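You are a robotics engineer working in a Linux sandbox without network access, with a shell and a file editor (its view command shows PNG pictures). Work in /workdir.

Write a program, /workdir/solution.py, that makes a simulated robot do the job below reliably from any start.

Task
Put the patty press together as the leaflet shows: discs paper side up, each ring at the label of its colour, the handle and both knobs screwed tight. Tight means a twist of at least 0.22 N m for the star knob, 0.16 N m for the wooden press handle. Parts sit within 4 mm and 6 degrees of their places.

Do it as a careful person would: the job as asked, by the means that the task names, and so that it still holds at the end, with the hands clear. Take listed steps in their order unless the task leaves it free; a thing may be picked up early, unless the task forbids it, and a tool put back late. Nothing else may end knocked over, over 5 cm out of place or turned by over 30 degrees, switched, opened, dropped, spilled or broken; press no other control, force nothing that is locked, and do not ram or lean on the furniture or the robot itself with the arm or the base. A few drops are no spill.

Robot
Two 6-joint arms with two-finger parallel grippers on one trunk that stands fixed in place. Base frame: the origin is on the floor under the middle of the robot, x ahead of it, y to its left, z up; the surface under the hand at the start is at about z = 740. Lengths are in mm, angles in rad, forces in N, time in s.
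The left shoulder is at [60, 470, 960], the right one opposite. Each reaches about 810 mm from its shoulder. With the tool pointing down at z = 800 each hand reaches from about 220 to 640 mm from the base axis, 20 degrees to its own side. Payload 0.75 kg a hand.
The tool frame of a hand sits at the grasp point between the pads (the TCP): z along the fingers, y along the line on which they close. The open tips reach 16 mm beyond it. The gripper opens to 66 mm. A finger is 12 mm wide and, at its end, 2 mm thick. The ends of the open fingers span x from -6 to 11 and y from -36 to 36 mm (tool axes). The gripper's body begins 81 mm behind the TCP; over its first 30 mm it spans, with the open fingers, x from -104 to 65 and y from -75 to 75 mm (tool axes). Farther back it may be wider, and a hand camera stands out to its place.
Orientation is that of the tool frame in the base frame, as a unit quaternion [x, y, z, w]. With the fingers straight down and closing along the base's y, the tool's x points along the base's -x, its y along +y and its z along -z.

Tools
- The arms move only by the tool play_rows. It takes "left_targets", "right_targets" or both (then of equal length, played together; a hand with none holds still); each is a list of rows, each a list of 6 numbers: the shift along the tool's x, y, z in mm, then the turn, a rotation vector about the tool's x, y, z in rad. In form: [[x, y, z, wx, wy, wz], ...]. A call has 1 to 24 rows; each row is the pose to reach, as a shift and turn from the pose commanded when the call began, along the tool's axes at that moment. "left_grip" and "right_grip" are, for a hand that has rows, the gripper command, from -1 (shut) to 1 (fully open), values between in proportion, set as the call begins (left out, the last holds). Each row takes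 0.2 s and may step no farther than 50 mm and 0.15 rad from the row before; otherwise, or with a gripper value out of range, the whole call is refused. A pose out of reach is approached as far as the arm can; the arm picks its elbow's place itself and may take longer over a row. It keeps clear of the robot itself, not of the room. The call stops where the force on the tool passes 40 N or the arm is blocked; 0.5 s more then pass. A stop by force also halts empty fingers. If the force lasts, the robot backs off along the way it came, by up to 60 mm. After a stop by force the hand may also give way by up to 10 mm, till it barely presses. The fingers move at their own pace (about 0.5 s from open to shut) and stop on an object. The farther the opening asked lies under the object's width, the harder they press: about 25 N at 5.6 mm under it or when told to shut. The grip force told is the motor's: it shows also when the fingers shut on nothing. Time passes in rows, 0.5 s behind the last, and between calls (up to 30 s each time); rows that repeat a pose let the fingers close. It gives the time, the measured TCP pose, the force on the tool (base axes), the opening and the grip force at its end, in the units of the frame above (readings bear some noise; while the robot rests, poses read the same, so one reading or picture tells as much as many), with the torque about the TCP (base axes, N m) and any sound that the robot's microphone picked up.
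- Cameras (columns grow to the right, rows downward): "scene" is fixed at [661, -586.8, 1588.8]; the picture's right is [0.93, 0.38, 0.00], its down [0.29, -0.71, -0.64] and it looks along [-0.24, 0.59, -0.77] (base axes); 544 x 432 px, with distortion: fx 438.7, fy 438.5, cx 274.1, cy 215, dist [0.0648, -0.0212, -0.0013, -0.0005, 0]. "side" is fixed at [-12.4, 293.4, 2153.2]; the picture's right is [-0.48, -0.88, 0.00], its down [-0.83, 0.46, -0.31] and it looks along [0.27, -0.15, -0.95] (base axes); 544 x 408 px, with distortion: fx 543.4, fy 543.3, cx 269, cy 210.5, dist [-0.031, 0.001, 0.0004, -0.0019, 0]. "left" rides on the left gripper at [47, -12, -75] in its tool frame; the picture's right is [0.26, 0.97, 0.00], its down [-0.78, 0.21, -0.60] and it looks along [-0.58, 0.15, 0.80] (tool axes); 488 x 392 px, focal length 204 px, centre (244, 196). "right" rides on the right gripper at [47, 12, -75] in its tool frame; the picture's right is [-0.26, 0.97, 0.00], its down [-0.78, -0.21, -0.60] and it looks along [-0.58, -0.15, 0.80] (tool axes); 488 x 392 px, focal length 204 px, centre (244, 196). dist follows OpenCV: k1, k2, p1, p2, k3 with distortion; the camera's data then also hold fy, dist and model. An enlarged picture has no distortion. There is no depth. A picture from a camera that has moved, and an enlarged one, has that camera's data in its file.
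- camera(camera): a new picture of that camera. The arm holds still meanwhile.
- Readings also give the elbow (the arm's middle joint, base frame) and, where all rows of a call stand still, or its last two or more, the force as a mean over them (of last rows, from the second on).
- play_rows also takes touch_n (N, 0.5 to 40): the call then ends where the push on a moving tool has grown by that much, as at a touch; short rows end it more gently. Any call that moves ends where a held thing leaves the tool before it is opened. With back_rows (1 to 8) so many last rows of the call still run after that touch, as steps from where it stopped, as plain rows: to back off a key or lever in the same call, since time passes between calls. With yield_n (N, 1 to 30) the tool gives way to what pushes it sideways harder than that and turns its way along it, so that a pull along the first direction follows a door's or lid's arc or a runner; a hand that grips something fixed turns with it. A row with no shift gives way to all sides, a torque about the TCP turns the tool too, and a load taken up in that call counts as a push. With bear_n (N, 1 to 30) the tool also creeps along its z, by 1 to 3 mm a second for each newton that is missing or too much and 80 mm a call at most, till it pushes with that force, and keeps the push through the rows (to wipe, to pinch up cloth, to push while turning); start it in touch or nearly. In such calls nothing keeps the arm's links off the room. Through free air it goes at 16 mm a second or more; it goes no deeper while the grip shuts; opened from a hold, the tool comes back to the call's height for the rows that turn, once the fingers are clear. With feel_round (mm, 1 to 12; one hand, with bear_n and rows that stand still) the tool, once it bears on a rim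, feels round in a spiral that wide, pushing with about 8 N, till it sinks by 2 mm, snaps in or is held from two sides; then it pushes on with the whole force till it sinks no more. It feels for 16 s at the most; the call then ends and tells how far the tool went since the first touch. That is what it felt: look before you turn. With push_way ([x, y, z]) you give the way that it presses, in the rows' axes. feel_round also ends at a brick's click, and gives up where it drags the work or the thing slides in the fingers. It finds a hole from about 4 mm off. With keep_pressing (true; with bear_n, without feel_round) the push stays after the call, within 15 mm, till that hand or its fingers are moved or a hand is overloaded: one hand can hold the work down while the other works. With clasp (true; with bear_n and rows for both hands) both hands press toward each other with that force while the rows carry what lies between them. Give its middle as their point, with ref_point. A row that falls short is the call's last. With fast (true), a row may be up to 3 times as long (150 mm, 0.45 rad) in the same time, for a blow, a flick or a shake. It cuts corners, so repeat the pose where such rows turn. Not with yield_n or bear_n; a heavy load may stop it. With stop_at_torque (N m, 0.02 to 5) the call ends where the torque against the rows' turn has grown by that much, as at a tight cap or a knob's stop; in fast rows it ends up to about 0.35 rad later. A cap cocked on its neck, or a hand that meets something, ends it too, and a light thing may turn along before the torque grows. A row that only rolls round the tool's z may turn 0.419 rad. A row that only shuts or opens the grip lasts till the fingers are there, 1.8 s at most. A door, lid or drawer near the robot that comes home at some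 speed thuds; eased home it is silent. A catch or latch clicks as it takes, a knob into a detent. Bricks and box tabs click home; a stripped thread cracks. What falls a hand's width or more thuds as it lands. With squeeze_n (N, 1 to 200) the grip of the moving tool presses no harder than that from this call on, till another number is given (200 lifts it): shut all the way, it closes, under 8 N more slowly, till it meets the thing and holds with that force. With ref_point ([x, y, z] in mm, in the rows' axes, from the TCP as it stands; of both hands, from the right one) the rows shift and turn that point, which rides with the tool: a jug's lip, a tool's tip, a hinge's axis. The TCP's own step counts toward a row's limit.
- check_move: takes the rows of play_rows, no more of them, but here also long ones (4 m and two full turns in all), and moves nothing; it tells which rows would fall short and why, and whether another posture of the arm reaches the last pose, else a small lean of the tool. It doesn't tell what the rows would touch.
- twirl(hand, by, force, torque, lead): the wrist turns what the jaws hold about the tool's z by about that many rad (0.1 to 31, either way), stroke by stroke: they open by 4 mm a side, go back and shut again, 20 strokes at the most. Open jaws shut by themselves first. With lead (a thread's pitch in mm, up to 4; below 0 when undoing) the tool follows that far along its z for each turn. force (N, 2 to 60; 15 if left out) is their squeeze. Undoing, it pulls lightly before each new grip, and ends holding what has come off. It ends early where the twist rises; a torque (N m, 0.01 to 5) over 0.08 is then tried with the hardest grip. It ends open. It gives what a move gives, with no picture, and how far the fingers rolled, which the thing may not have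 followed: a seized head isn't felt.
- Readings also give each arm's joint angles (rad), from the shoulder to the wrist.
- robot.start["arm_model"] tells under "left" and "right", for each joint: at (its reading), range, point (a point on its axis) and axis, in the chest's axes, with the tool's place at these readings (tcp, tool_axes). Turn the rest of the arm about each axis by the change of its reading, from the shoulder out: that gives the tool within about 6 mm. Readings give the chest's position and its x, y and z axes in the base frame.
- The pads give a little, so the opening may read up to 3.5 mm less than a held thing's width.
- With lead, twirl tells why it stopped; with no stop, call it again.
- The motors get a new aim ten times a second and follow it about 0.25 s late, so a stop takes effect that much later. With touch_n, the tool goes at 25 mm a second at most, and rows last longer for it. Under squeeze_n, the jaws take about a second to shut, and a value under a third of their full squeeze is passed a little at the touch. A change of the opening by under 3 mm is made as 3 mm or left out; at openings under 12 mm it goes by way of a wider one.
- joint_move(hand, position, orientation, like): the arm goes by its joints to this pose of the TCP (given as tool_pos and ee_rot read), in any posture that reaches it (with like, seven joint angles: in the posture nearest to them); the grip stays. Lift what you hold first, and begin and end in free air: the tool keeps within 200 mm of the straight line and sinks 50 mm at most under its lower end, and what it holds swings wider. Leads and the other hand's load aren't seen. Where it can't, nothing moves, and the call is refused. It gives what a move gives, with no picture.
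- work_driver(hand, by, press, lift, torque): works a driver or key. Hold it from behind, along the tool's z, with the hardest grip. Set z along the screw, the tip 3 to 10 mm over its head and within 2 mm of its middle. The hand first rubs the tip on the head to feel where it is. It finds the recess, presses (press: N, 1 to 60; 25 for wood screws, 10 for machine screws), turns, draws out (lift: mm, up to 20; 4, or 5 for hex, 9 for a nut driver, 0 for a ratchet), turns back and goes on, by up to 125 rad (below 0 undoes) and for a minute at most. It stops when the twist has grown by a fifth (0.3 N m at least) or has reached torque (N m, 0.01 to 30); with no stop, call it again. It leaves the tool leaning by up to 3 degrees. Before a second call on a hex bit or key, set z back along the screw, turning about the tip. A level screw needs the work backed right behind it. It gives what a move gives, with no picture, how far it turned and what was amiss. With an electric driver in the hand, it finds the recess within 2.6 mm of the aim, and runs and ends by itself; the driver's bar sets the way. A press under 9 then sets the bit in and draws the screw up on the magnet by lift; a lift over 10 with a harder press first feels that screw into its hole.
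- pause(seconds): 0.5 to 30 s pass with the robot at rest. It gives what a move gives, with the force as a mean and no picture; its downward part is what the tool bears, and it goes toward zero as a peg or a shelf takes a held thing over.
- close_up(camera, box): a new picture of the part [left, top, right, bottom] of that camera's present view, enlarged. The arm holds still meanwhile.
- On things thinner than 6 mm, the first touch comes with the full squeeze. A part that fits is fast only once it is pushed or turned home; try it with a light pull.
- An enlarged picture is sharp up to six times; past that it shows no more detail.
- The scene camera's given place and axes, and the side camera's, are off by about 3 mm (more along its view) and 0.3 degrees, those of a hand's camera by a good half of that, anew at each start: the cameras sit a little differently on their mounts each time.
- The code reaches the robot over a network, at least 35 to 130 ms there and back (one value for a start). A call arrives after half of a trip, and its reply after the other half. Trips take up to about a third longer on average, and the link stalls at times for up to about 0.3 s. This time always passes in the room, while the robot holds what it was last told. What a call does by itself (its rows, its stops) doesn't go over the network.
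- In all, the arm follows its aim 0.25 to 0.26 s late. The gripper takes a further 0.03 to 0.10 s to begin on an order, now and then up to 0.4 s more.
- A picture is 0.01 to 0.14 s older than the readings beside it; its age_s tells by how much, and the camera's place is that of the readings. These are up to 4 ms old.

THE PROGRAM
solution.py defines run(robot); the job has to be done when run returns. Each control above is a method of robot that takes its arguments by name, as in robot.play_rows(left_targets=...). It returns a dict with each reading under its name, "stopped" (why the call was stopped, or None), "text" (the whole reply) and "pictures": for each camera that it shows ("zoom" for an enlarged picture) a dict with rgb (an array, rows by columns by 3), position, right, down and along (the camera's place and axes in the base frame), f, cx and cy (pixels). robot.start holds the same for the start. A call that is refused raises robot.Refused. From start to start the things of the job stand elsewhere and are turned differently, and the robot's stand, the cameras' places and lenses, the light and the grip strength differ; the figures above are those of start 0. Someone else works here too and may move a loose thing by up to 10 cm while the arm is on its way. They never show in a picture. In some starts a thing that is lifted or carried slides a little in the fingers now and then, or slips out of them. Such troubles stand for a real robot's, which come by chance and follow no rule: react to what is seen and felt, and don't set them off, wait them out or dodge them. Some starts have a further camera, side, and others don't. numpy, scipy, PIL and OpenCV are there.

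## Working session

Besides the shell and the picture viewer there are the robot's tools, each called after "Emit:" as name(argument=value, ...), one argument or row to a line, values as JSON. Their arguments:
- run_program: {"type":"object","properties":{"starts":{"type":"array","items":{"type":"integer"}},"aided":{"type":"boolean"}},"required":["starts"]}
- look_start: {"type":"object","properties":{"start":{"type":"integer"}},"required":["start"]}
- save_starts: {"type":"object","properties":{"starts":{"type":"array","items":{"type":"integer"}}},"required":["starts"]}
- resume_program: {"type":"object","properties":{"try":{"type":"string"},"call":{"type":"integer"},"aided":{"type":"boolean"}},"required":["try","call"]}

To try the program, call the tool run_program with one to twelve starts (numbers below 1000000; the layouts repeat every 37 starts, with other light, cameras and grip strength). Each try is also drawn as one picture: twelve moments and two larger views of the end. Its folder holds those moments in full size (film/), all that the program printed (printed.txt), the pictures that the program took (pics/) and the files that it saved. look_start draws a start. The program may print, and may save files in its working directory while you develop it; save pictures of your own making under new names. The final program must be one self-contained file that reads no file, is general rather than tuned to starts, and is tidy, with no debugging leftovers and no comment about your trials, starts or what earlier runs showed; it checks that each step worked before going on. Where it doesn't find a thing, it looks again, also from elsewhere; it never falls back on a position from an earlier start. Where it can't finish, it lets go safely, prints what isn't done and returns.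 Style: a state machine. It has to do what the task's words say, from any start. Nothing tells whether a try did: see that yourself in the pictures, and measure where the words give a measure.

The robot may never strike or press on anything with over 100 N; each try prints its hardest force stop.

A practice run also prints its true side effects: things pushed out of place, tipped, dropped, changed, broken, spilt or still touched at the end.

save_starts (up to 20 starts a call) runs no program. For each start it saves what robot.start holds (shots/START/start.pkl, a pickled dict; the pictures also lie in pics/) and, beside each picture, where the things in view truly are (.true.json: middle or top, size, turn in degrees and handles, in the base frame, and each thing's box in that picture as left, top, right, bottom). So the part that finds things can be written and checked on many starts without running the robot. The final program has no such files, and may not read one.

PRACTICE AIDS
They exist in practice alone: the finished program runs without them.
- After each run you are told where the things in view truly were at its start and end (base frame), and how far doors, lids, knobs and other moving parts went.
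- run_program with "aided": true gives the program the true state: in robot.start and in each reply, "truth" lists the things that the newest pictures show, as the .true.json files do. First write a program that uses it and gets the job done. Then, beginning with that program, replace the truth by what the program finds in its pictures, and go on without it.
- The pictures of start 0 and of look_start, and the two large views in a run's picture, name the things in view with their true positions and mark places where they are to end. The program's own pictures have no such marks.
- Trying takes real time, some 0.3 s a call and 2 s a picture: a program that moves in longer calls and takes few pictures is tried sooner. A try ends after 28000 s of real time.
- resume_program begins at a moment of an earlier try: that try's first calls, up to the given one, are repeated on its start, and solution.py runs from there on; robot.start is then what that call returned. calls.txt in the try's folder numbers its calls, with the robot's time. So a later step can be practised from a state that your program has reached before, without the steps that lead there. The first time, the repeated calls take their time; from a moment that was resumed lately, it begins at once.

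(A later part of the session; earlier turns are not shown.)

View /workdir/tmp/m.png

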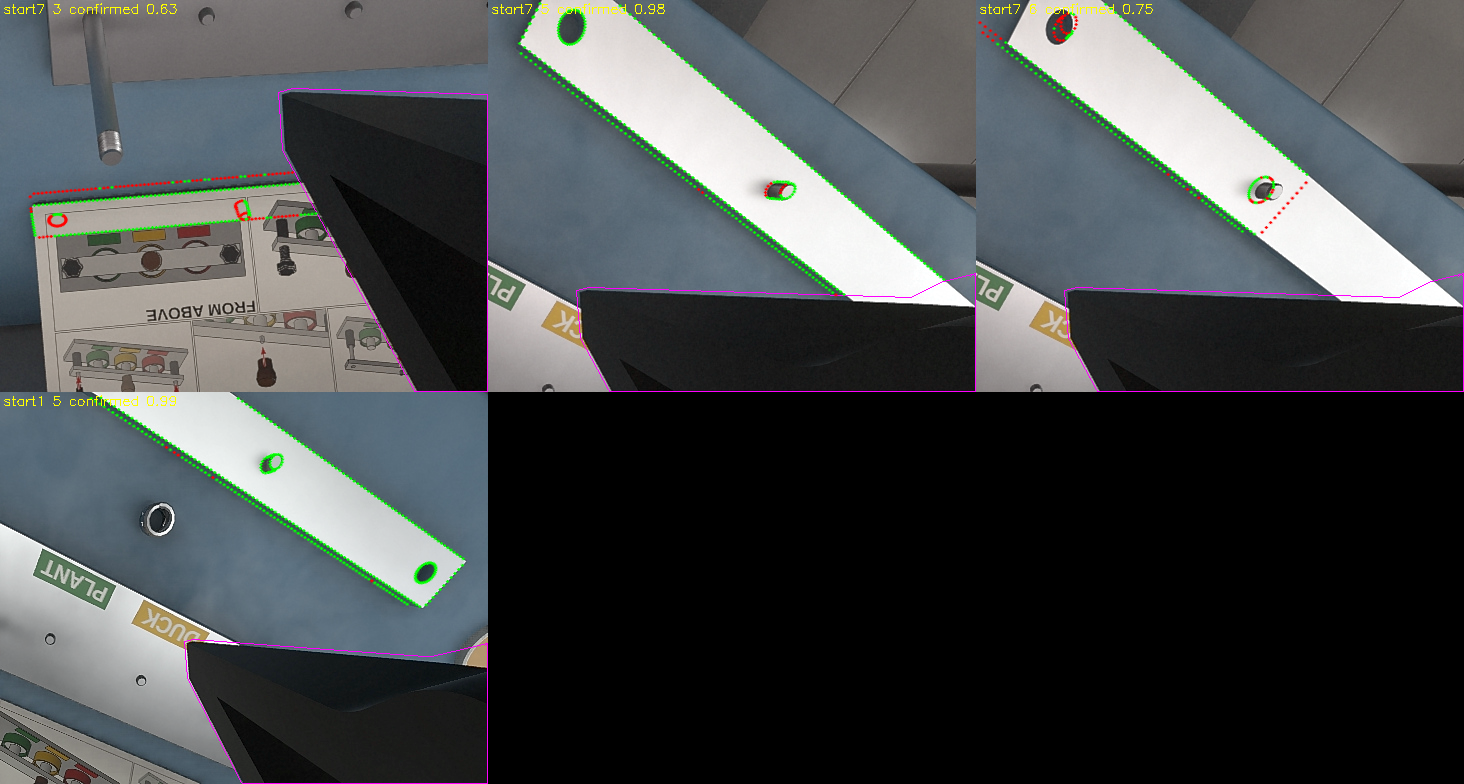

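```bash
cd /workdir && wc -l src/*.py && cat src/a_geom.py src/b_shapes.py src/c_fit.py
```

```text
  111 src/a_geom.py
  100 src/b_shapes.py
  172 src/c_fit.py
  173 src/d_parts.py
   56 src/e_kin.py
  284 src/f_hand.py
  125 src/g_find.py
  247 src/h_world.py
  237 src/i_plan.py
  352 src/j_job.py
 1857 total
import functools
import math
from dataclasses import dataclass, field
from enum import Enum, auto

import cv2
import numpy as np
from scipy.spatial.transform import Rotation

# ---------------------------------------------------------------------------
# Poses: 4 x 4 matrices, in mm
# ---------------------------------------------------------------------------

EX, EY, UP = np.eye(3)
DEG = math.pi / 180
norm = np.linalg.norm


def unit(v):
    return v / np.maximum(norm(v, axis=-1, keepdims=True), 1e-12)


def rot(vector):
    return cv2.Rodrigues(np.asarray(vector, float))[0]


def rotvec(R):
    return Rotation.from_matrix(R).as_rotvec()


def pose(position=(0, 0, 0), R=None):
    T = np.eye(4)
    T[:3, 3] = position
    if R is not None:
        T[:3, :3] = R
    return T


def inv(T):
    return pose(-T[:3, :3].T @ T[:3, 3], T[:3, :3].T)


def apply(T, points):
    return np.asarray(points, float) @ T[:3, :3].T + T[:3, 3]


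def shifted(T, shift):
    return pose(T[:3, 3] + shift, T[:3, :3])


def turned(T, vector, pivot):
    R = rot(vector)
    return pose(pivot + R @ (T[:3, 3] - pivot), R @ T[:3, :3])


def change(A, B):
    """The shift and the turn, as six numbers, that take pose A to pose B."""
    return np.r_[B[:3, 3] - A[:3, 3], rotvec(B[:3, :3] @ A[:3, :3].T)]


def changed(T, step):
    return pose(T[:3, 3] + step[:3], rot(step[3:]) @ T[:3, :3])


def between(A, B, share):
    return changed(A, share * change(A, B))


def apart(A, B):
    """Distance and angle between two poses."""
    return norm(change(A, B).reshape(2, 3), axis=1)


def lever(arm):
    """Maps a small shift and turn of a body at one point to those at a point that lies at arm from it."""
    M = np.eye(6)
    M[:3, 3:] = np.cross(arm, np.eye(3))
    return M


def scatter(side, height, tilt, yaw):
    """A covariance of shift and turn from its standard deviations."""
    return np.diag(np.square([side, side, height, tilt, tilt, yaw]))


def swing(a, b):
    """The smallest turn that takes direction a to direction b."""
    axis = np.cross(a, b)
    return unit(axis) * math.atan2(norm(axis), a @ b)


def wrap(angle):
    return (angle + math.pi) % (2 * math.pi) - math.pi


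def heading(v):
    return math.atan2(v[1], v[0])


def level(angle):
    return np.array([math.cos(angle), math.sin(angle), 0.0])


def upright(position, yaw=0.0):
    return pose(position, rot(yaw * UP))


def pointing(yaw, lean=0.0):
    """Tool axes with the camera looking toward yaw and the fingers leaning out that way."""
    return rot(yaw * UP) @ rot(-lean * EY) @ np.diag([-1.0, 1.0, -1.0])


# ---------------------------------------------------------------------------
# Shapes: solids that hide things, and edges that pictures show
# ---------------------------------------------------------------------------

class Shape:
    def __init__(self):
        self.tubes, self.boxes, self.flanks, self.rows = [], [], [], []

    def edge(self, points, tangents, across, tint=None, weight=1.0):
        """Edge points; tint is the change of colour that is expected along `across`."""
        points = np.asarray(points, float)
        parts = [points, tangents, across, (0, 0, 0) if tint is None else tint]
        self.rows.append(np.hstack([np.broadcast_to(p, points.shape) for p in parts]
                                   + [np.full((len(points), 1), weight)]))
        return self

    def line(self, a, b, across, spacing=3.0, **how):
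        a, b = np.array(a, float), np.array(b, float)
        count = max(2, int(norm(b - a) / spacing))
        share = (np.arange(count)[:, None] + 1) / (count + 1)
        return self.edge(a + share * (b - a), unit(b - a), across, **how)

    def rectangle(self, x0, x1, y0, y1, z, **how):
        self.line((x0, y0, z), (x1, y0, z), -EY, **how).line((x0, y1, z), (x1, y1, z), EY, **how)
        return self.line((x0, y0, z), (x0, y1, z), -EX, **how).line((x1, y0, z), (x1, y1, z), EX, **how)

    def circle(self, radius, z, x=0.0, count=72, **how):
        angle = np.arange(count) * 2 * math.pi / count
        out = np.stack([np.cos(angle), np.sin(angle), 0 * angle], 1)
        return self.edge(radius * out + (x, 0, z), np.cross(UP, out), out, **how)

    def flank(self, r0, z0, r1, z1, x=0.0, spacing=2.0, tint=(0, 0, 0), weight=1.0):
        """The outline of a cone or cylinder, which depends on where it is seen from."""
        count = max(1, int(math.hypot(z1 - z0, r1 - r0) / spacing))
        for share in (np.arange(count) + 0.5) / count:
            self.flanks.append((x, r0 + share * (r1 - r0), z0 + share * (z1 - z0),
                                (r1 - r0) / (z1 - z0), *tint, weight))
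        return self

    def tube(self, inner, outer, z0, z1, x=0.0):
        self.tubes.append((x, inner, outer, z0, z1))
        return self

    def box(self, low, high):
        self.boxes.append((np.array(low, float), np.array(high, float)))
        return self

    def edges(self, eye):
        """Rows of point, tangent, across, tint and weight, as seen from eye."""
        rows = list(self.rows)
        if self.flanks:
            flanks = np.array(self.flanks)
            x, radius, z, slope = flanks.T[:4]
            middle = np.stack([x, 0 * x, z], 1)
            sight = eye - middle
            cosine = (radius + slope * sight[:, 2]) / np.maximum(norm(sight[:, :2], axis=1), 1e-6)
            for sign in (1, -1):
                angle = np.arctan2(sight[:, 1], sight[:, 0]) + sign * np.arccos(np.clip(cosine, -1, 1))
                out = np.stack([np.cos(angle), np.sin(angle), 0 * angle], 1)
                rows.append(np.hstack([middle + radius[:, None] * out, unit(slope[:, None] * out + UP),
                                       out, flanks[:, 4:]])[np.abs(cosine) < 0.95])
        return np.vstack(rows)

    def hides(self, points, eye, margin=-0.3):
        """Which points lie behind the shape, grown by margin (all in its own frame)."""
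        ray = eye - points
        ray = np.where(np.abs(ray) < 1e-9, 1e-9, ray)
        hidden = np.zeros(len(points), bool)
        for low, high in self.boxes:
            a, b = (low - margin - points) / ray, (high + margin - points) / ray
            hidden |= np.minimum(np.maximum(a, b).min(1), 1) > np.maximum(np.minimum(a, b).max(1), 0)
        square = (ray[:, :2] ** 2).sum(1)
        for x, inner, outer, z0, z1 in self.tubes:
            off = points[:, :2] - (x, 0)
            nearest = -(off * ray[:, :2]).sum(1) / square
            miss = (off ** 2).sum(1) - nearest ** 2 * square
            half = np.sqrt(np.maximum((outer + margin) ** 2 - miss, 0) / square)
            bore = np.sqrt(np.maximum(max(inner - margin, 0) ** 2 * (inner > 0) - miss, 0) / square)
            a, b = (z0 - margin - points[:, 2]) / ray[:, 2], (z1 + margin - points[:, 2]) / ray[:, 2]
            enter = np.maximum(np.maximum(np.minimum(a, b), nearest - half), 0)
            leave = np.minimum(np.minimum(np.maximum(a, b), nearest + half), 1)
            hidden |= (leave > enter) & ((enter < nearest - bore) | (leave > nearest + bore))
        return hidden

    def skin(self, spacing):
        """Points all over the surface."""
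        def steps(low, high):
            return np.linspace(low, high, max(2, math.ceil((high - low) / spacing) + 1))

        points = []
        for low, high in self.boxes:
            grid = np.stack(np.meshgrid(*map(steps, low, high)), -1).reshape(-1, 3)
            points.append(grid[((grid == low) | (grid == high)).any(1)])
        for x, inner, outer, z0, z1 in self.tubes:
            ends = [(radius, z) for radius in steps(inner, outer)[:-1] for z in (z0, z1)]
            for radius, z in ends + [(outer, z) for z in steps(z0, z1)]:
                angle = steps(0, 2 * math.pi * radius)[1:] / max(radius, 1e-6)
                points.append(np.stack([x + radius * np.cos(angle), radius * np.sin(angle), z + 0 * angle], 1))
        return np.vstack(points)

# ---------------------------------------------------------------------------
# Fitting a shape to pictures
# ---------------------------------------------------------------------------

class Picture:
    """A picture of a hand's camera; `place` is the camera's pose in the frame that fits are made in."""

    def __init__(self, data, place):
        self.f, self.middle = float(data["f"]), np.array([data["cx"], data["cy"]], float) - 0.5
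        self.rgb, self.place = np.ascontiguousarray(data["rgb"]), place
        self.size = np.array(self.rgb.shape[1::-1])
        self.smooth = cv2.GaussianBlur(self.rgb.astype(np.float32), (0, 0), 0.7)
        self.covered = np.zeros(self.rgb.shape[:2], np.uint8)

    def table(self):
        """The colour of the blue table top in this picture's light."""
        colours = self.smooth[::4, ::4].reshape(-1, 3) + 4
        blue = (colours[:, 2] > 1.2 * colours[:, 0]) & (colours[:, 1] > 1.1 * colours[:, 0])
        return np.median(colours[blue], axis=0) if blue.sum() > 50 else np.array([85.0, 108.0, 125.0])

    def project(self, points):
        local = apply(inv(self.place), points)
        return self.middle + self.f * local[..., :2] / np.maximum(local[..., 2:], 1e-3)

    def rays(self, pixels):
        flat = (np.asarray(pixels, float) - self.middle) / self.f
        return np.concatenate([flat, np.ones_like(flat[..., :1])], -1) @ self.place[:3, :3].T

    def shows(self, pixels, border=3):
        inside = ((pixels >= border) & (pixels <= self.size - 1 - border)).all(-1)
        spot = np.clip(np.round(pixels), 0, self.size - 1).astype(int)
        return inside & (self.covered[spot[..., 1], spot[..., 0]] == 0)

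    def sample(self, pixels, image=None):
        pixels = np.clip(pixels, -1e4, 1e4).astype(np.float32)
        return cv2.remap(self.smooth if image is None else image, pixels[..., 0], pixels[..., 1],
                         cv2.INTER_LINEAR, borderMode=cv2.BORDER_REPLICATE)

    def cover(self, points):
        """Masks what lies behind the convex hull of points."""
        points = points[(points - self.place[:3, 3]) @ self.place[:3, 2] > 2]
        if len(points):
            corners = np.clip(self.project(points), -8000, 8000).astype(np.int32)
            cv2.fillConvexPoly(self.covered, cv2.convexHull(corners), 1)


class Outline:
    """The edge points of a shape that one picture can show, with their directions in the picture."""

    def __init__(self, picture, shape, T, others=()):
        eye = picture.place[:3, 3]
        own_eye = apply(inv(T), eye)
        rows = shape.edges(own_eye)
        points = apply(T, rows[:, :3])
        keep = ~shape.hides(rows[:, :3], own_eye)
        self.whole = rows[keep, 12].sum()
        keep &= picture.shows(picture.project(points)) & ((points - eye) @ picture.place[:3, 2] > 15)
        for other, place, margin in others:
            back = inv(place)
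            keep &= ~other.hides(apply(back, points), apply(back, eye), margin)
        rows, points = rows[keep], points[keep]
        self.picture, self.local, self.tint, self.weight = picture, rows[:, :3], rows[:, 9:12], rows[:, 12]
        self.pixels = picture.project(points)
        self.along = unit(picture.project(points + 0.1 * rows[:, 3:6] @ T[:3, :3].T) - self.pixels)
        normal = self.along[:, ::-1] * (1, -1)
        outward = picture.project(points + 0.1 * rows[:, 6:9] @ T[:3, :3].T) - self.pixels
        self.normal = normal * np.where((normal * outward).sum(1) < 0, -1, 1)[:, None]

    def contrast(self, rise):
        """How well changes of colour per pixel, a row for each point, suit its edge."""
        size = norm(rise, axis=-1)
        tinted = np.abs(self.tint).sum(1) > 0
        wanted = np.einsum("nsc,nc->ns", rise, self.tint)
        return size, np.where(tinted[:, None], np.clip(3 * wanted, 0, size), size)

    def candidates(self, reach, most=4):
        """Offsets along the normals at which the picture has edges, and the edges' worth."""
        steps = np.arange(-reach - 1.5, reach + 1.6, 0.5)
        spots = self.pixels[:, None] + steps[:, None] * self.normal[:, None]
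        profile = sum(self.picture.sample(spots + k * self.along[:, None]) for k in (-1.5, -0.5, 0.5, 1.5)) / 4
        size, suits = self.contrast(profile[:, 2:] - profile[:, :-2])
        before, here, after = size[:, :-2], size[:, 1:-1], size[:, 2:]
        peak = (here >= before) & (here > after) & self.picture.shows(spots[:, 2:-2], 1)
        worth = np.where(peak, np.maximum(suits[:, 1:-1] - 1.5, 0), 0)
        worth = worth / (worth + 6) * (0.25 + 0.75 * here / np.maximum(here, cv2.dilate(here, np.ones((1, 13))) + 1e-6))
        offset = steps[2:-2] + 0.25 * (before - after) / np.minimum(before - 2 * here + after, -1e-6)
        best = np.argsort(-worth * np.exp(-(steps[2:-2] / (1.5 * reach)) ** 2), axis=1)[:, :most]
        return np.take_along_axis(offset, best, 1), np.take_along_axis(worth, best, 1)

    def slopes(self, T):
        """Change of each point's offset per shift and turn of the shape."""
        points = apply(T, self.local)
        axes = self.picture.place[:3, :3]
        local = (points - self.picture.place[:3, 3]) @ axes
        depth = local[:, 2:]
        grad = np.hstack([self.normal, -(self.normal * local[:, :2]).sum(1, keepdims=True) / depth])
        grad = (self.picture.f * grad / depth) @ axes.T
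        return np.hstack([grad, np.cross(points - T[:3, 3], grad)])


@dataclass
class Fit:
    """A pose with the covariance of its shift and turn."""
    T: np.ndarray
    spread: np.ndarray
    support: float = 0.0    # share of the edge points in view that lie on an edge of the picture
    count: float = 0.0      # number of those
    shown: float = 0.0      # share of the edge points that are in view


DAMPING = np.diag([0, 0, 0, 1500, 1500, 1500])


def refine(pictures, shape, prior, start=None, others=(), reach=6.0):
    """Moves the shape from start (else from the prior fit) till its edges lie on the pictures' edges."""
    stiffness = np.linalg.inv(prior.spread)
    T = prior.T if start is None else start
    widest = min(p.f for p in pictures)
    for wide in [w for w in (reach, reach / 2, reach / 4) if w > 2.5] + [2.5, 2.0]:
        outlines = [o for o in (Outline(p, shape, T, others) for p in pictures) if len(o.local)]
        if sum(len(o.local) for o in outlines) < 8:
            return Fit(prior.T, prior.spread)
        scales = [(o.picture.f / widest if wide > 2.5 else 1.0) for o in outlines]
        found = [o.candidates(round(2 * wide * s) / 2) for o, s in zip(outlines, scales)]
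        for blur in (0.6, 0.45, 0.35, 0.3):
            normal, pull = stiffness.copy(), -stiffness @ change(prior.T, T)
            support = total = 0.0
            for outline, scale, (offset, worth) in zip(outlines, scales, found):
                moved = ((outline.picture.project(apply(T, outline.local)) - outline.pixels) * outline.normal).sum(1)
                miss = offset - moved[:, None]
                width = blur * wide * scale
                belief = worth * np.exp(-0.5 * (miss / width) ** 2)
                share = belief / (belief.sum(1, keepdims=True) + 0.15) * outline.weight[:, None]
                slopes = outline.slopes(T)
                noise = 4 * width ** 2
                normal += (slopes * share.sum(1)[:, None]).T @ slopes / noise
                pull += slopes.T @ (share * miss).sum(1) / noise
                support += ((belief.max(1) > 0.08) * outline.weight).sum()
                total += outline.weight.sum()
            T = changed(T, np.linalg.solve(normal + DAMPING, pull))
    return Fit(T, np.linalg.inv(normal), support / total, support, total / sum(o.whole for o in outlines))


def sweep(picture, shape, starts, reach, others=(), most=3):
    """Slides each start's outline over the picture and returns the best placed poses."""
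    rises = [cv2.Sobel(picture.smooth, cv2.CV_32F, *d, scale=0.125) for d in ((1, 0), (0, 1))]
    stride = max(1.5, reach / 14)
    rises = [cv2.GaussianBlur(r, (0, 0), stride / 2) * (0.5 + stride / 2) for r in rises]
    steps = np.arange(-reach, reach + 0.1, stride)
    shifts = np.stack(np.meshgrid(steps, steps), -1).reshape(-1, 2)
    found = []
    for T in starts:
        outline = Outline(picture, shape, T, others)
        if len(outline.local) < 8:
            continue
        every = slice(None, None, len(outline.local) // 160 + 1)
        outline.tint, weight, normal = outline.tint[every], outline.weight[every], outline.normal[every]
        spots = outline.pixels[every, None] + shifts
        across = sum(picture.sample(spots, r) * normal[:, None, k, None] for k, r in enumerate(rises))
        suits = outline.contrast(across)[1]
        worth = np.where(picture.shows(spots, 1), suits / (suits + 8), 0.15)
        score = (weight @ worth / weight.sum()).reshape(len(steps), -1)
        score = (score * (score >= cv2.dilate(score, np.ones((5, 5))))).ravel()
        middle = outline.pixels.mean(0)
        for k in np.argsort(-score)[:most]:
            turn = swing(*unit(picture.rays([middle, middle + shifts[k]])))
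            found.append((score[k], turned(T, turn, picture.place[:3, 3])))
    found.sort(key=lambda f: -f[0])
    return [T for _, T in found[:most]]
```

```bash
cd /workdir && cat src/d_parts.py src/e_kin.py
```

```text
# ---------------------------------------------------------------------------
# The parts, the leaflet and the gripper
# ---------------------------------------------------------------------------

TABLE = 740.0
REGION = np.array([(150, -700), (900, 700)])
PLATE, PIN_X, PIN_TOP, POST_X, POST_TOP = 14.0, 78.0, 4.6, 137.0, 100.0
TINTS = {"red": unit(np.array([2.0, -1, -1])), "yellow": unit(np.array([1.0, 0.4, -1.4])),
         "green": unit(np.array([-1.0, 1.4, -0.4]))}
LIGHTER = unit(np.ones(3))
LABEL_X, LABEL_Y = dict(zip(TINTS, (-PIN_X, 0.0, PIN_X))), -44.0


def base_shape():
    """Its origin is on the plate at the middle pin; x runs from the red label to the green one."""
    shape = Shape().box((-159.2, -55, -PLATE), (159.2, 39, 0)).rectangle(-159.2, 159.2, -55, 39, 0, spacing=4)
    for colour, x in LABEL_X.items():
        shape.rectangle(x - 28, x + 28, LABEL_Y - 9.2, LABEL_Y + 9.2, 0, tint=-TINTS[colour], spacing=2.5)
        shape.tube(0, 3.6, 0, PIN_TOP, x).circle(2.6, PIN_TOP, x, 12, weight=0.4).circle(3.6, 0, x, 16, weight=0.4)
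    for x in (-POST_X, POST_X):
        shape.tube(0, 4.9, 0, POST_TOP, x).flank(4.9, 3, 4.9, POST_TOP - 12, x, spacing=3)
        shape.circle(4.9, 0, x, 16, weight=0.5).circle(3.9, POST_TOP, x, 16, weight=0.5)
    return shape


def disc_shape():
    return (Shape().tube(0, 25, 0, 7.7).tube(0, 23.7, 0, 9).flank(25, 0, 25, 7.7)
            .circle(23.25, 9).circle(25, 7.7).circle(25, 0))


def ring_shape():
    return (Shape().tube(26, 29.5, 1, 25).tube(27, 29.5, 0, 26).flank(29.5, 0, 29.5, 26)
            .circle(29.5, 26).circle(29.5, 0).circle(27, 26).circle(26, 25).circle(26, 1))


def follower_shape():
    return (Shape().tube(0, 24.8, 0, 8.8).tube(0, 11.9, 0, 35).tube(0, 10.9, 0, 36)
            .flank(25, 1.2, 25, 9).flank(11.9, 11, 11.9, 35).circle(25, 9).circle(25, 1.2)
            .circle(11.9, 11, count=36).circle(11.9, 35, count=36).circle(10.9, 36, count=36))


def sleeve_shape():
    return (Shape().tube(5.65, 11, 0, 45.1).tube(6.65, 11, 0, 46).flank(11, 0, 11, 46).circle(11, 0, count=36)
            .circle(10.95, 46, count=36).circle(6.65, 46, count=36).circle(5.65, 45.1, count=36))


def spring_shape():
    """The wire ends on its x axis."""
    shape = Shape().tube(7.2, 8.9, 0, 26).flank(9.2, 1, 9.2, 26, weight=0.6).circle(9.2, 1.3, count=24, weight=0.6)
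    angle = -(np.arange(36)[:, None] + 0.5) * 10 * DEG
    out = np.hstack([np.cos(angle), np.sin(angle), 0 * angle])
    for radius, z in ((6.1, 28.7), (6.85, 29.8), (8.35, 29.8), (9.1, 28.7)):
        shape.edge(radius * out + (z + 0.5 * angle) * UP, np.cross(UP, out), out)
    return shape


def knob_shape():
    """A lobe lies on its x axis."""
    shape = Shape().tube(0, 16.2, 9, 20.8).tube(0, 13.6, 9, 24).tube(0, 8, 0, 9)
    angle = np.arange(72)[:, None] * 5 * DEG
    out = np.hstack([np.cos(angle), np.sin(angle), 0 * angle])
    for mean, wave, z in ((14.8, 1.2, 24), (17.6, 1.4, 20.8), (17.6, 1.4, 9)):
        radius = mean + wave * np.cos(6 * angle)
        shape.edge(radius * out + z * UP, unit(radius * np.cross(UP, out) - 6 * wave * np.sin(6 * angle) * out), out)
    return shape


def handle_shape():
    """Its origin is at the narrow end, where the thread is."""
    profile = [(13.12, 0), (13.15, 16.3), (17.17, 26.4), (18.2, 36.5), (16.2, 44.6), (9.0, 48.7)]
    shape = Shape().circle(5.2, 0, count=16).circle(*profile[0], count=36).circle(*profile[-1], count=24)
    shape.circle(*profile[-2], count=36, weight=0.4).circle(*profile[-3], count=36, weight=0.2)
    for low, high in zip(profile, profile[1:]):
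        shape.flank(*low, *high, spacing=1.5)
        radii, heights = np.linspace(low, high, 4).T
        for k in range(3):
            shape.tube(0, radii[k:k + 2].min(), *heights[k:k + 2])
    return shape


def bar_shape(x=155.0, y=17.0, H=12.0, hx=POST_X, r=6.25, sr=4.0, sh=24.0):
    shape = Shape().box((-x, -y, 0), (x, y, H)).rectangle(-x, x, -y, y, H).rectangle(-x, x, -y, y, 0, weight=0.5)
    shape.circle(r, H, -hx, 36).circle(r, H, hx, 36)
    return shape.tube(0, sr, H, sh).flank(sr, H, sr, sh - 1).circle(sr - 0.5, sh, count=16).circle(sr, H, count=16)


def leaflet_shape():
    """The sheet; its origin is the middle of its lower edge, and x points through it to the back."""
    shape = Shape().box((0, -210, 0), (2, 210, 297))
    for a, b, across in (((-210, 0), (210, 0), -UP), ((-210, 297), (210, 297), UP),
                         ((-210, 0), (-210, 297), -EY), ((210, 0), (210, 297), EY)):
        shape.line((0, *a), (0, *b), across, spacing=8, tint=-unit(np.array([2.0, 1, 0])))
    return shape


def fingertip_shape(width):
    """The edges by which the fingertips stand out in the hand's own camera."""
    shape = Shape()
    for sign in (1, -1):
        near, far, outer, far_root, near_root = (
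            (x, sign * (width / 2 + y), z) for x, y, z in
            ((8.3, -0.07, 15.7), (-1.56, -0.07, 15.7), (8.3, 1.65, 15.7), (-11.9, 2.75, -14), (14.2, 14.8, -14)))
        shape.line(near, far, UP - sign * EY, 0.8, tint=LIGHTER).line(near, outer, UP, 0.6, tint=LIGHTER)
        shape.line(far, far_root, -EX - sign * EY, 1.5, tint=LIGHTER)
        shape.line(outer, near_root, EX + sign * EY, 1.5, tint=LIGHTER)
    return shape


def finger_hulls(width):
    """Corners of the convex pieces of both fingers, in tool axes."""
    blade = [(8.6, -0.3, 16), (8.6, 2, 16), (-1.9, -0.3, 16), (-1.9, 2, 16),
             (-25.5, 6.2, -55), (21, 6, -50), (21.5, 27, -45), (-21, 27, -45), (-25.5, 27, -55)]
    root = [(x, y, z) for y in (5, 27) for x, z in
            ((20, -43), (26, -44), (30, -48), (31, -54), (26, -60), (26, -80), (-22, -80), (-22, -55))]
    return [(np.array(hull, float) + (0, width / 2, 0)) * (1, sign, 1) for hull in (blade, root) for sign in (1, -1)]


def finger_skin(width):
    """Points on the outer faces of the fingers, in tool axes."""
    z = np.r_[15.7:-30:-3.5, -34:-72:-7]
    marks = (-50, -14, 15.7)
    low, high, thick = (np.interp(z, marks, ends) for ends in ((-25, -11.9, -1.6), (28, 14.2, 8.3), (27, 14.8, 1.7)))
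    return np.array([(x0 + a * (x1 - x0), sign * (width / 2 + b * y), depth)
                     for depth, x0, x1, y in zip(z, low, high, thick) for sign in (1, -1)
                     for a, b in ((0, 0.3), (0, 1), (0.25, 1), (0.5, 1), (0.75, 1), (1, 1), (1, 0.3))])


GRIPPER_BODY = (Shape().box((-30, -77, -100), (30, 77, -72)).box((30, -34, -100), (67, 34, -71))
                .box((-111, -30, -152), (-30, 30, -94)).box((-38, -36, -240), (38, 36, -100)).skin(10.0))
WIDE_F, WIDE_SIZE = 204.1, np.array([488, 392])


def camera_mount(side):
    sign = 1 if side == "left" else -1
    along = unit(np.array([-0.5763, 0.153 * sign, 0.8027]))
    right = unit(np.cross(along, UP) * np.sign(np.cross(along, UP)[1]))
    return pose((47, -12 * sign, -75), np.stack([right, np.cross(along, right), along], 1))


@dataclass(eq=False)
class Kind:
    """A kind of part. Its origin is at its foot, and z is up when it stands as it does in the press."""
    name: str
    shape: Shape
    radius: float
    height: float
    rim: float              # height of the edges that stand out from above
    grip: float             # height at which the pads take it
    width: float            # across the jaws
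    looks: tuple            # ranges of brightness, warmth and greenness against the table
    yaws: tuple = (0.0,)    # turns about z that look different
    sure: float = 0.62      # support from which a fit in an enlarged picture is believed

    def __post_init__(self):
        self.skin = self.shape.skin(4.0)


STEEL = ((-0.6, 1.5), (0.1, 0.52), (-0.12, 0.08))
DISC = Kind("disc", disc_shape(), 25, 9, 9, 5.5, 50, ((-0.1, 0.9), (0.45, 1.2), (-0.12, 0.12)))
RINGS = {colour: Kind(colour + " ring", ring_shape(), 29.5, 26, 26, 17, 59, looks) for colour, looks in (
    ("red", ((-1.4, 0.2), (0.45, 2.2), (-1.2, -0.2))),
    ("yellow", ((-1.1, 0.5), (0.6, 2.2), (0.03, 0.6))),
    ("green", ((-1.4, 0.2), (-0.3, 0.45), (0.14, 0.9))))}
FOLLOWER = Kind("follower", follower_shape(), 25, 36, 9, 26, 24, STEEL)
SLEEVE = Kind("sleeve", sleeve_shape(), 11, 46, 46, 33, 22, ((-1.8, -0.2), (-0.2, 0.35), (-0.1, 0.1)))
BAR = Kind("bar", bar_shape(), 17, 24, 12, 6.5, 34, STEEL, tuple(np.arange(0, 180, 3) * DEG))
HANDLE = Kind("handle", handle_shape(), 18.2, 49, 37, 34, 36, ((-1.2, 0.3), (0.5, 1.5), (-0.25, 0.03)))
SPRING = Kind("spring", spring_shape(), 9.3, 30, 29, 18, 18.5, ((-0.9, 1.0), (0.03, 0.45), (-0.1, 0.08)),
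              tuple(np.arange(0, 360, 90) * DEG), 0.55)
KNOB = Kind("knob", knob_shape(), 19, 24, 21, 16, 33, ((-1.4, 0.0), (0.0, 0.42), (-0.1, 0.08)),
            tuple(np.arange(0, 60, 12) * DEG), 0.55)
BASE = Kind("base", base_shape(), 0, POST_TOP, 0, 0, 0, STEEL, tuple(np.arange(0, 360, 4) * DEG))

# ---------------------------------------------------------------------------
# Arm kinematics
# ---------------------------------------------------------------------------

class Linkage:
    """A six-joint arm with a spherical wrist. Joint angles are those of a right arm."""

    def __init__(self, start, side):
        model = start["arm_model"][side]
        used = [0, 1, 3, 4, 5, 6]
        points = np.array(model["point"], float) + start["chest position"]
        self.signs = np.array([-1, 1, 1, -1, 1, -1] if side == "left" else [1] * 6)
        self.limits = np.sort(np.array(model["range"])[used] * self.signs[:, None], axis=1)
        self.shoulder, upper = points[1], points[3] - points[1]
        self.upper, self.fore = norm(upper), norm(points[5] - points[3])
        self.hand = norm(np.array(model["tcp"]) + start["chest position"] - points[5])
        self.crook = math.atan2(norm(upper[:2]), upper[2]) - model["at"][1]
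        self.used = used

    def angles(self, reading):
        return np.array(reading)[self.used] * self.signs

    def forward(self, q):
        waist = rot(q[0] * UP)
        elbow = self.shoulder + self.upper * waist @ rot((q[1] + self.crook) * EY) @ UP
        R = waist @ rot((q[1] + q[2]) * EY)
        wrist = elbow + self.fore * R[:, 2]
        R = R @ rot(q[3] * UP) @ rot(q[4] * EY) @ rot(q[5] * UP)
        return pose(wrist + self.hand * R[:, 2], R)

    def wrist(self, T):
        return T[:3, 3] - self.hand * T[:3, 2]

    def slopes(self, q):
        """Shift and turn of the tool per turn of each joint."""
        here = self.forward(q)
        return np.stack([change(here, self.forward(q + step)) for step in 1e-5 * np.eye(6)], 1) / 1e-5

    def inverse(self, T):
        """Joint angles with the elbow up and the wrist bent down; out of reach, the arm is straight."""
        reach = self.wrist(T) - self.shoulder
        span = norm(reach)
        cosine = min(1.0, (span ** 2 - self.upper ** 2 - self.fore ** 2) / (2 * self.upper * self.fore))
        bend = math.acos(cosine)
        lift = (math.atan2(norm(reach[:2]), reach[2]) - self.crook
                - math.atan2(self.fore * math.sin(bend), self.upper + self.fore * cosine))
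        waist, elbow = heading(reach), bend + self.crook
        W = (rot(waist * UP) @ rot((lift + elbow) * EY)).T @ T[:3, :3]
        return np.array([waist, lift, elbow, math.atan2(W[1, 2], W[0, 2]),
                         math.acos(np.clip(W[2, 2], -1, 1)), math.atan2(W[2, 1], -W[2, 0])])

    def slack(self, q):
        """How far (rad) a posture is from the joints' ends and from postures that are hard to steer."""
        ends = min((q - self.limits[:, 0]).min(), (self.limits[:, 1] - q).min())
        return min(3 * ends, (q[2] - self.crook - 0.2) / 2, q[4] - 0.2, 1.9 - abs(q[3]))
```

```bash
cd /workdir && cat src/f_hand.py
```

```text
# ---------------------------------------------------------------------------
# Calibration: a Kalman filter over both arms' errors and the place of the base
# ---------------------------------------------------------------------------

class Calibration:
    """Each arm has lasting joint offsets, offsets that change with its posture, and an offset of the tool."""

    LASTING = np.array([14, 8, 8, 35, 25, 50]) / 1000
    PASSING = np.array([1.5, 2.5, 2.5, 6, 6, 5]) / 1000
    TOOL = np.array([0.8, 0.8, 0.8, 0.004, 0.004, 0.004])
    FLOOR = scatter(0.12, 0.12, 0.0008, 0.0008)
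    ARMS = {"left": slice(0, 18), "right": slice(18, 36)}
    BASE = slice(36, 39)

    def __init__(self):
        arm = np.r_[self.LASTING, self.PASSING, self.TOOL]
        self.x, self.P = np.zeros(39), np.diag(np.r_[arm, arm, 0, 0, 0] ** 2)

    def offsets(self, side):
        lasting, passing, tool = self.x[self.ARMS[side]].reshape(3, 6)
        return lasting + passing, changed(np.eye(4), tool)

    def travel(self, side, angle):
        """Forgets what holds only near a posture, as the joints turn by angle."""
        keep, renew = np.ones(39), np.zeros(39)
        rows = np.arange(39)[self.ARMS[side]][6:12]
        keep[rows] = math.exp(-angle / 0.8 - 0.01)
        renew[rows] = (1 - keep[rows] ** 2) * self.PASSING ** 2
        self.x, self.P = keep * self.x, self.P * np.outer(keep, keep) + np.diag(renew)

    @property
    def base(self):
        x, y, yaw = self.x[self.BASE]
        return upright((x, y, TABLE + PLATE), yaw)

    def put_base(self, T, side, yaw):
        self.x[self.BASE] = T[0, 3], T[1, 3], heading(T[:, 0])
        self.P[self.BASE], self.P[:, self.BASE] = 0, 0
        self.loosen_base(side, yaw)

    def loosen_base(self, side, yaw):
        self.P[self.BASE, self.BASE] += np.diag(np.square([side, side, yaw]))

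    def slopes(self, hand, T, on_base):
        """How the pose at which a hand's camera finds a thing changes with the state."""
        H = np.zeros((6, 39))
        joints = hand.link.slopes(hand.q + self.offsets(hand.side)[0])
        tool = np.kron(np.eye(2), hand.T[:3, :3])
        H[:, self.ARMS[hand.side]] = -lever(T[:3, 3] - hand.T[:3, 3]) @ np.hstack([joints, joints, tool])
        if on_base:
            H[:, self.BASE] = lever(T[:3, 3] - self.base[:3, 3])[:, [0, 1, 5]]
        return H

    def expect(self, hand, T, own, on_base=False):
        """Where the camera should find a thing at T whose own pose has the covariance own."""
        H = self.slopes(hand, T, on_base)
        return Fit(T, H @ self.P @ H.T + own + self.FLOOR)

    def learn(self, hand, prior, fit, on_base=False):
        """Takes in a fit that was made from an expected pose; returns the thing's pose in the room."""
        seen = inv(hand.T) @ fit.T
        gain = self.P @ self.slopes(hand, prior.T, on_base).T @ np.linalg.inv(prior.spread)
        self.x = self.x + gain @ change(prior.T, fit.T)
        kept = np.linalg.inv(np.linalg.inv(prior.spread) + np.linalg.inv(
            np.linalg.inv(np.linalg.inv(fit.spread) - np.linalg.inv(prior.spread) * 0.999) + self.FLOOR))
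        self.P = self.P - gain @ (prior.spread - kept) @ gain.T
        return hand.T @ seen


# ---------------------------------------------------------------------------
# A hand with its camera
# ---------------------------------------------------------------------------

OPEN = 66.0


class Trouble(Exception):
    """A step didn't work."""


class Stopped(Trouble):
    """The robot ended a move early."""


class Hand:
    """Moves by joint angles. Each joint sags and sticks within a band of lags, so the commands lead by that much."""

    # The band's middle and half width in mrad, each as a constant and per mm that the joint lifts the tool in a radian.
    SAG = np.array([[0, -4, -4.1, 0, -1, 0], [0, 0.031, 0.009, 0.054, 0.025, 0]]) / 1000
    STICK = np.array([[1.8, 4, 5.4, 2.8, 3.7, 2.6], [0, -0.0175, 0, 0, 0, 0]]) / 1000
    LEAST = np.array([0.6, 1.0, 1.5, 2.0, 2.0, 2.0]) / 1000     # a joint doesn't turn back for less
    STEERING = np.array([1.0, 0, 0, 1.5, 3.0, 3.0])             # shares of the joints in small corrections
    NOISE, ENCODER = np.array([0.15, 0.15, 0.15, 0.002, 0.002, 0.002]), 0.0005

    def __init__(self, robot, side, calibration):
        self.robot, self.side, self.calibration = robot, side, calibration
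        self.link = Linkage(robot.start, side)
        self.mount, self.measured = camera_mount(side), False
        self.q = self.link.angles(robot.start[side + "_joint angles"])
        self.take(robot.start)
        self.command, self.sense = self.q.copy(), np.zeros(6)    # sense: the way that each joint turned last

    def take(self, reply):
        read = pose(reply[self.side + "_tool_pos"], Rotation.from_quat(reply[self.side + "_ee_rot"]).as_matrix())
        before, q = self.q, self.link.angles(reply[self.side + "_joint angles"])
        slopes = self.link.slopes(q) / self.NOISE[:, None]
        miss = change(self.link.forward(q), read) / self.NOISE
        self.q = q + np.linalg.solve(slopes.T @ slopes + np.eye(6) / self.ENCODER ** 2, slopes.T @ miss)
        self.calibration.travel(self.side, norm(self.q - before))
        self.width, self.squeeze = reply[self.side + "_gripper_width"], reply[self.side + "_grasp_force"]
        self.force, self.torque = (np.array(reply[self.side + key]) for key in ("_ft_force", "_wrist_torque"))
        self.reply = reply

    def pose_at(self, q):
        offsets, tool = self.calibration.offsets(self.side)
        return self.link.forward(q + offsets) @ tool

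    def angles_for(self, T):
        offsets, tool = self.calibration.offsets(self.side)
        return self.link.inverse(T @ inv(tool)) - offsets

    @property
    def T(self):
        """The true pose of the tool, as far as it is known."""
        return self.pose_at(self.q)

    def lag(self, q, sense):
        weights = np.stack([np.ones(6), self.link.slopes(q)[2]])
        return ((self.SAG + sense * self.STICK) * weights).sum(0)

    def relax(self):
        """Puts each joint's command in the middle of its band, and so clears the error that rows add up."""
        command = self.q + self.lag(self.q, 0)
        T = self.link.forward(command)
        self.take(self.robot.joint_move(hand=self.side, position=T[:3, 3].tolist(),
                                        orientation=Rotation.from_matrix(T[:3, :3]).as_quat().tolist(),
                                        like=list(self.reply[self.side + "_joint angles"])))
        self.command, self.sense = command, np.zeros(6)

    def send(self, commands, width=None, **options):
        """Plays commanded joint angles as rows."""
        if width is not None:
            options[self.side + "_grip"] = float(np.clip(2 * width / OPEN - 1, -1, 1))
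        steps = []
        for a, b in zip([self.command, *commands], commands):
            parts = (apart(self.link.forward(a), self.link.forward(b)) / (44, 0.135)).max()
            steps += list(np.linspace(a, b, int(parts) + 2)[1:])
        for first in range(0, len(steps), 24):
            back, batch = inv(self.link.forward(self.command)), steps[first:first + 24]
            rows = [change(np.eye(4), back @ self.link.forward(q)).tolist() for q in batch]
            self.take(self.robot.play_rows(**{self.side + "_targets": rows}, **options))
            self.command = batch[-1]
            if stop := self.reply["stopped"]:
                self.relax()
                raise Stopped(stop)

    def follow(self, postures, **options):
        """Goes through postures; a joint that turns back first takes up its slack."""
        at, commands = self.q, [self.command]
        extra = self.command - at - self.lag(at, self.sense)
        for q in postures:
            onward = np.sign(q - at) == self.sense
            turns = ~onward & (np.abs(q - at) > self.LEAST)
            self.sense = np.where(turns, np.sign(q - at), self.sense)
            lag = self.lag(q, self.sense) + extra
            if turns[1:3].any():
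                commands.append(np.where(turns, at + lag, commands[-1]))
            at = np.where(onward | turns, q, at)
            commands.append(at + lag)
        self.send(commands[1:] + commands[-1:], **options)

    def line(self, start, end, step):
        """The postures along a straight line."""
        distance, angle = apart(start, end)
        count = max(1, math.ceil(max(distance / step, angle / 0.08)))
        return [self.angles_for(between(start, end, (k + 1) / count)) for k in range(count)]

    def arc(self, start, end, step=28.0):
        """The postures between two poses as each joint turns evenly."""
        first, last, count = self.angles_for(start), self.angles_for(end), 1
        while True:
            postures = np.linspace(first, last, count + 1)
            poses = [self.link.forward(q) for q in postures]
            if all(d < step and a < step / 280 for d, a in map(apart, poses, poses[1:])):
                return list(postures[1:])
            count += 1 + count // 4

    def glide(self, *stops, step=12.0):
        """Goes along straight lines."""
        self.follow([q for pair in zip((self.T, *stops), stops) for q in self.line(*pair, step)])

    def sweep_to(self, T, **options):
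        self.follow(self.arc(self.T, T), **options)

    def rise(self, height):
        self.glide(shifted(self.T, height * UP))

    def circle(self, start, point, angle, sink, step=0.1, **options):
        """Turns from the pose start about the vertical through a point (tool axes) and sinks meanwhile."""
        count = math.ceil(abs(angle) / step)
        self.follow([self.angles_for(shifted(turned(start, share * angle * UP, apply(start, point)), -share * sink * UP))
                     for share in np.arange(1, count + 1) / count], **options)

    def miss(self, T, point):
        """The shift of a point (tool axes) and the turn that the tool lacks to the pose T."""
        return change(self.T @ pose(point), T @ pose(point))

    def steer(self, T, point, drop, yaw_arm=0.0):
        """Goes down by drop and meanwhile brings a point (tool axes) over where it is at the pose T.

        yaw_arm is the distance from the point at which a turn about the vertical matters.
        """
        miss = self.miss(T, point)
        if norm(miss[:2]) > 2.2 or norm(miss[3:5]) > 0.022 or abs(miss[5]) > 0.05:
            self.follow([self.angles_for(shifted(T, -(miss[2] + drop) * UP))])
            return
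        rows = np.eye(6)[[0, 1, 5]] * np.array([[1], [1], [max(yaw_arm, 10)]])
        slopes = rows @ lever(self.T[:3, :3] @ point) @ self.link.slopes(self.q) * self.STEERING
        correction = self.STEERING * np.linalg.lstsq(slopes, rows @ miss * (0.7, 0.7, 0.7 * (yaw_arm > 0)), rcond=None)[0]
        self.follow([self.angles_for(shifted(self.T, -drop * UP)) + correction])

    def come_down_to(self, T):
        """Goes to a pose from straight above."""
        self.glide(shifted(T, max(8.0, self.T[2, 3] - T[2, 3] - 10) * UP), T)

    def lower(self, T, point, stride, give=3.5, guided=False, yaw_arm=0.0):
        """Steps down to T till the tool is held up by give; returns how far above T a point (tool axes) ends.

        If guided, the tool keeps to the upright line that it is on.
        """
        above, behind = -self.miss(T, point)[2], 0.0
        while above > 0.6 and behind < give:
            drop = min(stride, max(above, 1.5))
            self.steer(self.T if guided else T, point, drop, yaw_arm)
            before, above = above, -self.miss(T, point)[2]
            short = drop - (before - above)
            behind = behind + short if short > 0.4 * drop else 0.0
        return above

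    def grip(self, width):
        self.send([self.command] * 5, width)

    def picture(self, data):
        """A picture of this hand's camera, placed in tool axes and with the fingers masked."""
        picture = Picture(data, self.mount)
        for hull in finger_hulls(self.width):
            picture.cover(hull)
        return picture

    def look(self):
        """A wide picture, placed in the room."""
        return self.placed(self.picture(self.robot.camera(camera=self.side)["pictures"][self.side]))

    def look_at(self, points):
        """An enlarged picture round points, all in tool axes."""
        local = apply(inv(self.mount), points)
        pixels = WIDE_SIZE / 2 + WIDE_F * local[:, :2] / np.maximum(local[:, 2:], 10)
        low, high = np.clip(pixels.min(0) - 12, 0, WIDE_SIZE), np.clip(pixels.max(0) + 12, 0, WIDE_SIZE)
        half = WIDE_SIZE / 2 * np.clip(((high - low) / WIDE_SIZE).max(), 0.18, 1)
        middle = np.clip((low + high) / 2, half, WIDE_SIZE - half)
        box = [int(v) for v in np.r_[middle - half, middle + half]]
        return self.picture(self.robot.close_up(camera=self.side, box=box)["pictures"]["zoom"])

    def look_closely(self, kind, T):
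        """An enlarged picture of a part in the room."""
        return self.placed(self.look_at(apply(inv(self.T) @ T, kind.skin)))

    def placed(self, picture):
        picture.place = self.T @ self.mount
        return picture

    def find_mount(self):
        """Measures where the camera sits, from the open fingertips; False if they aren't made out."""
        shape = fingertip_shape(self.width)
        picture = self.look_at([(x, y, z) for x in (-14, 16) for y in (-44, 44) for z in (0, 16)])
        picture.covered[:] = 0
        prior = Fit(np.eye(4), scatter(1.6, 1.6, 0.003, 0.003))
        fit = max((refine([picture], shape, prior, T, reach=8) for T in sweep(picture, shape, [prior.T], 18)),
                  key=lambda f: f.support, default=prior)
        if fit.support > 0.7:
            self.mount = inv(fit.T) @ self.mount
        return fit.support > 0.7
```

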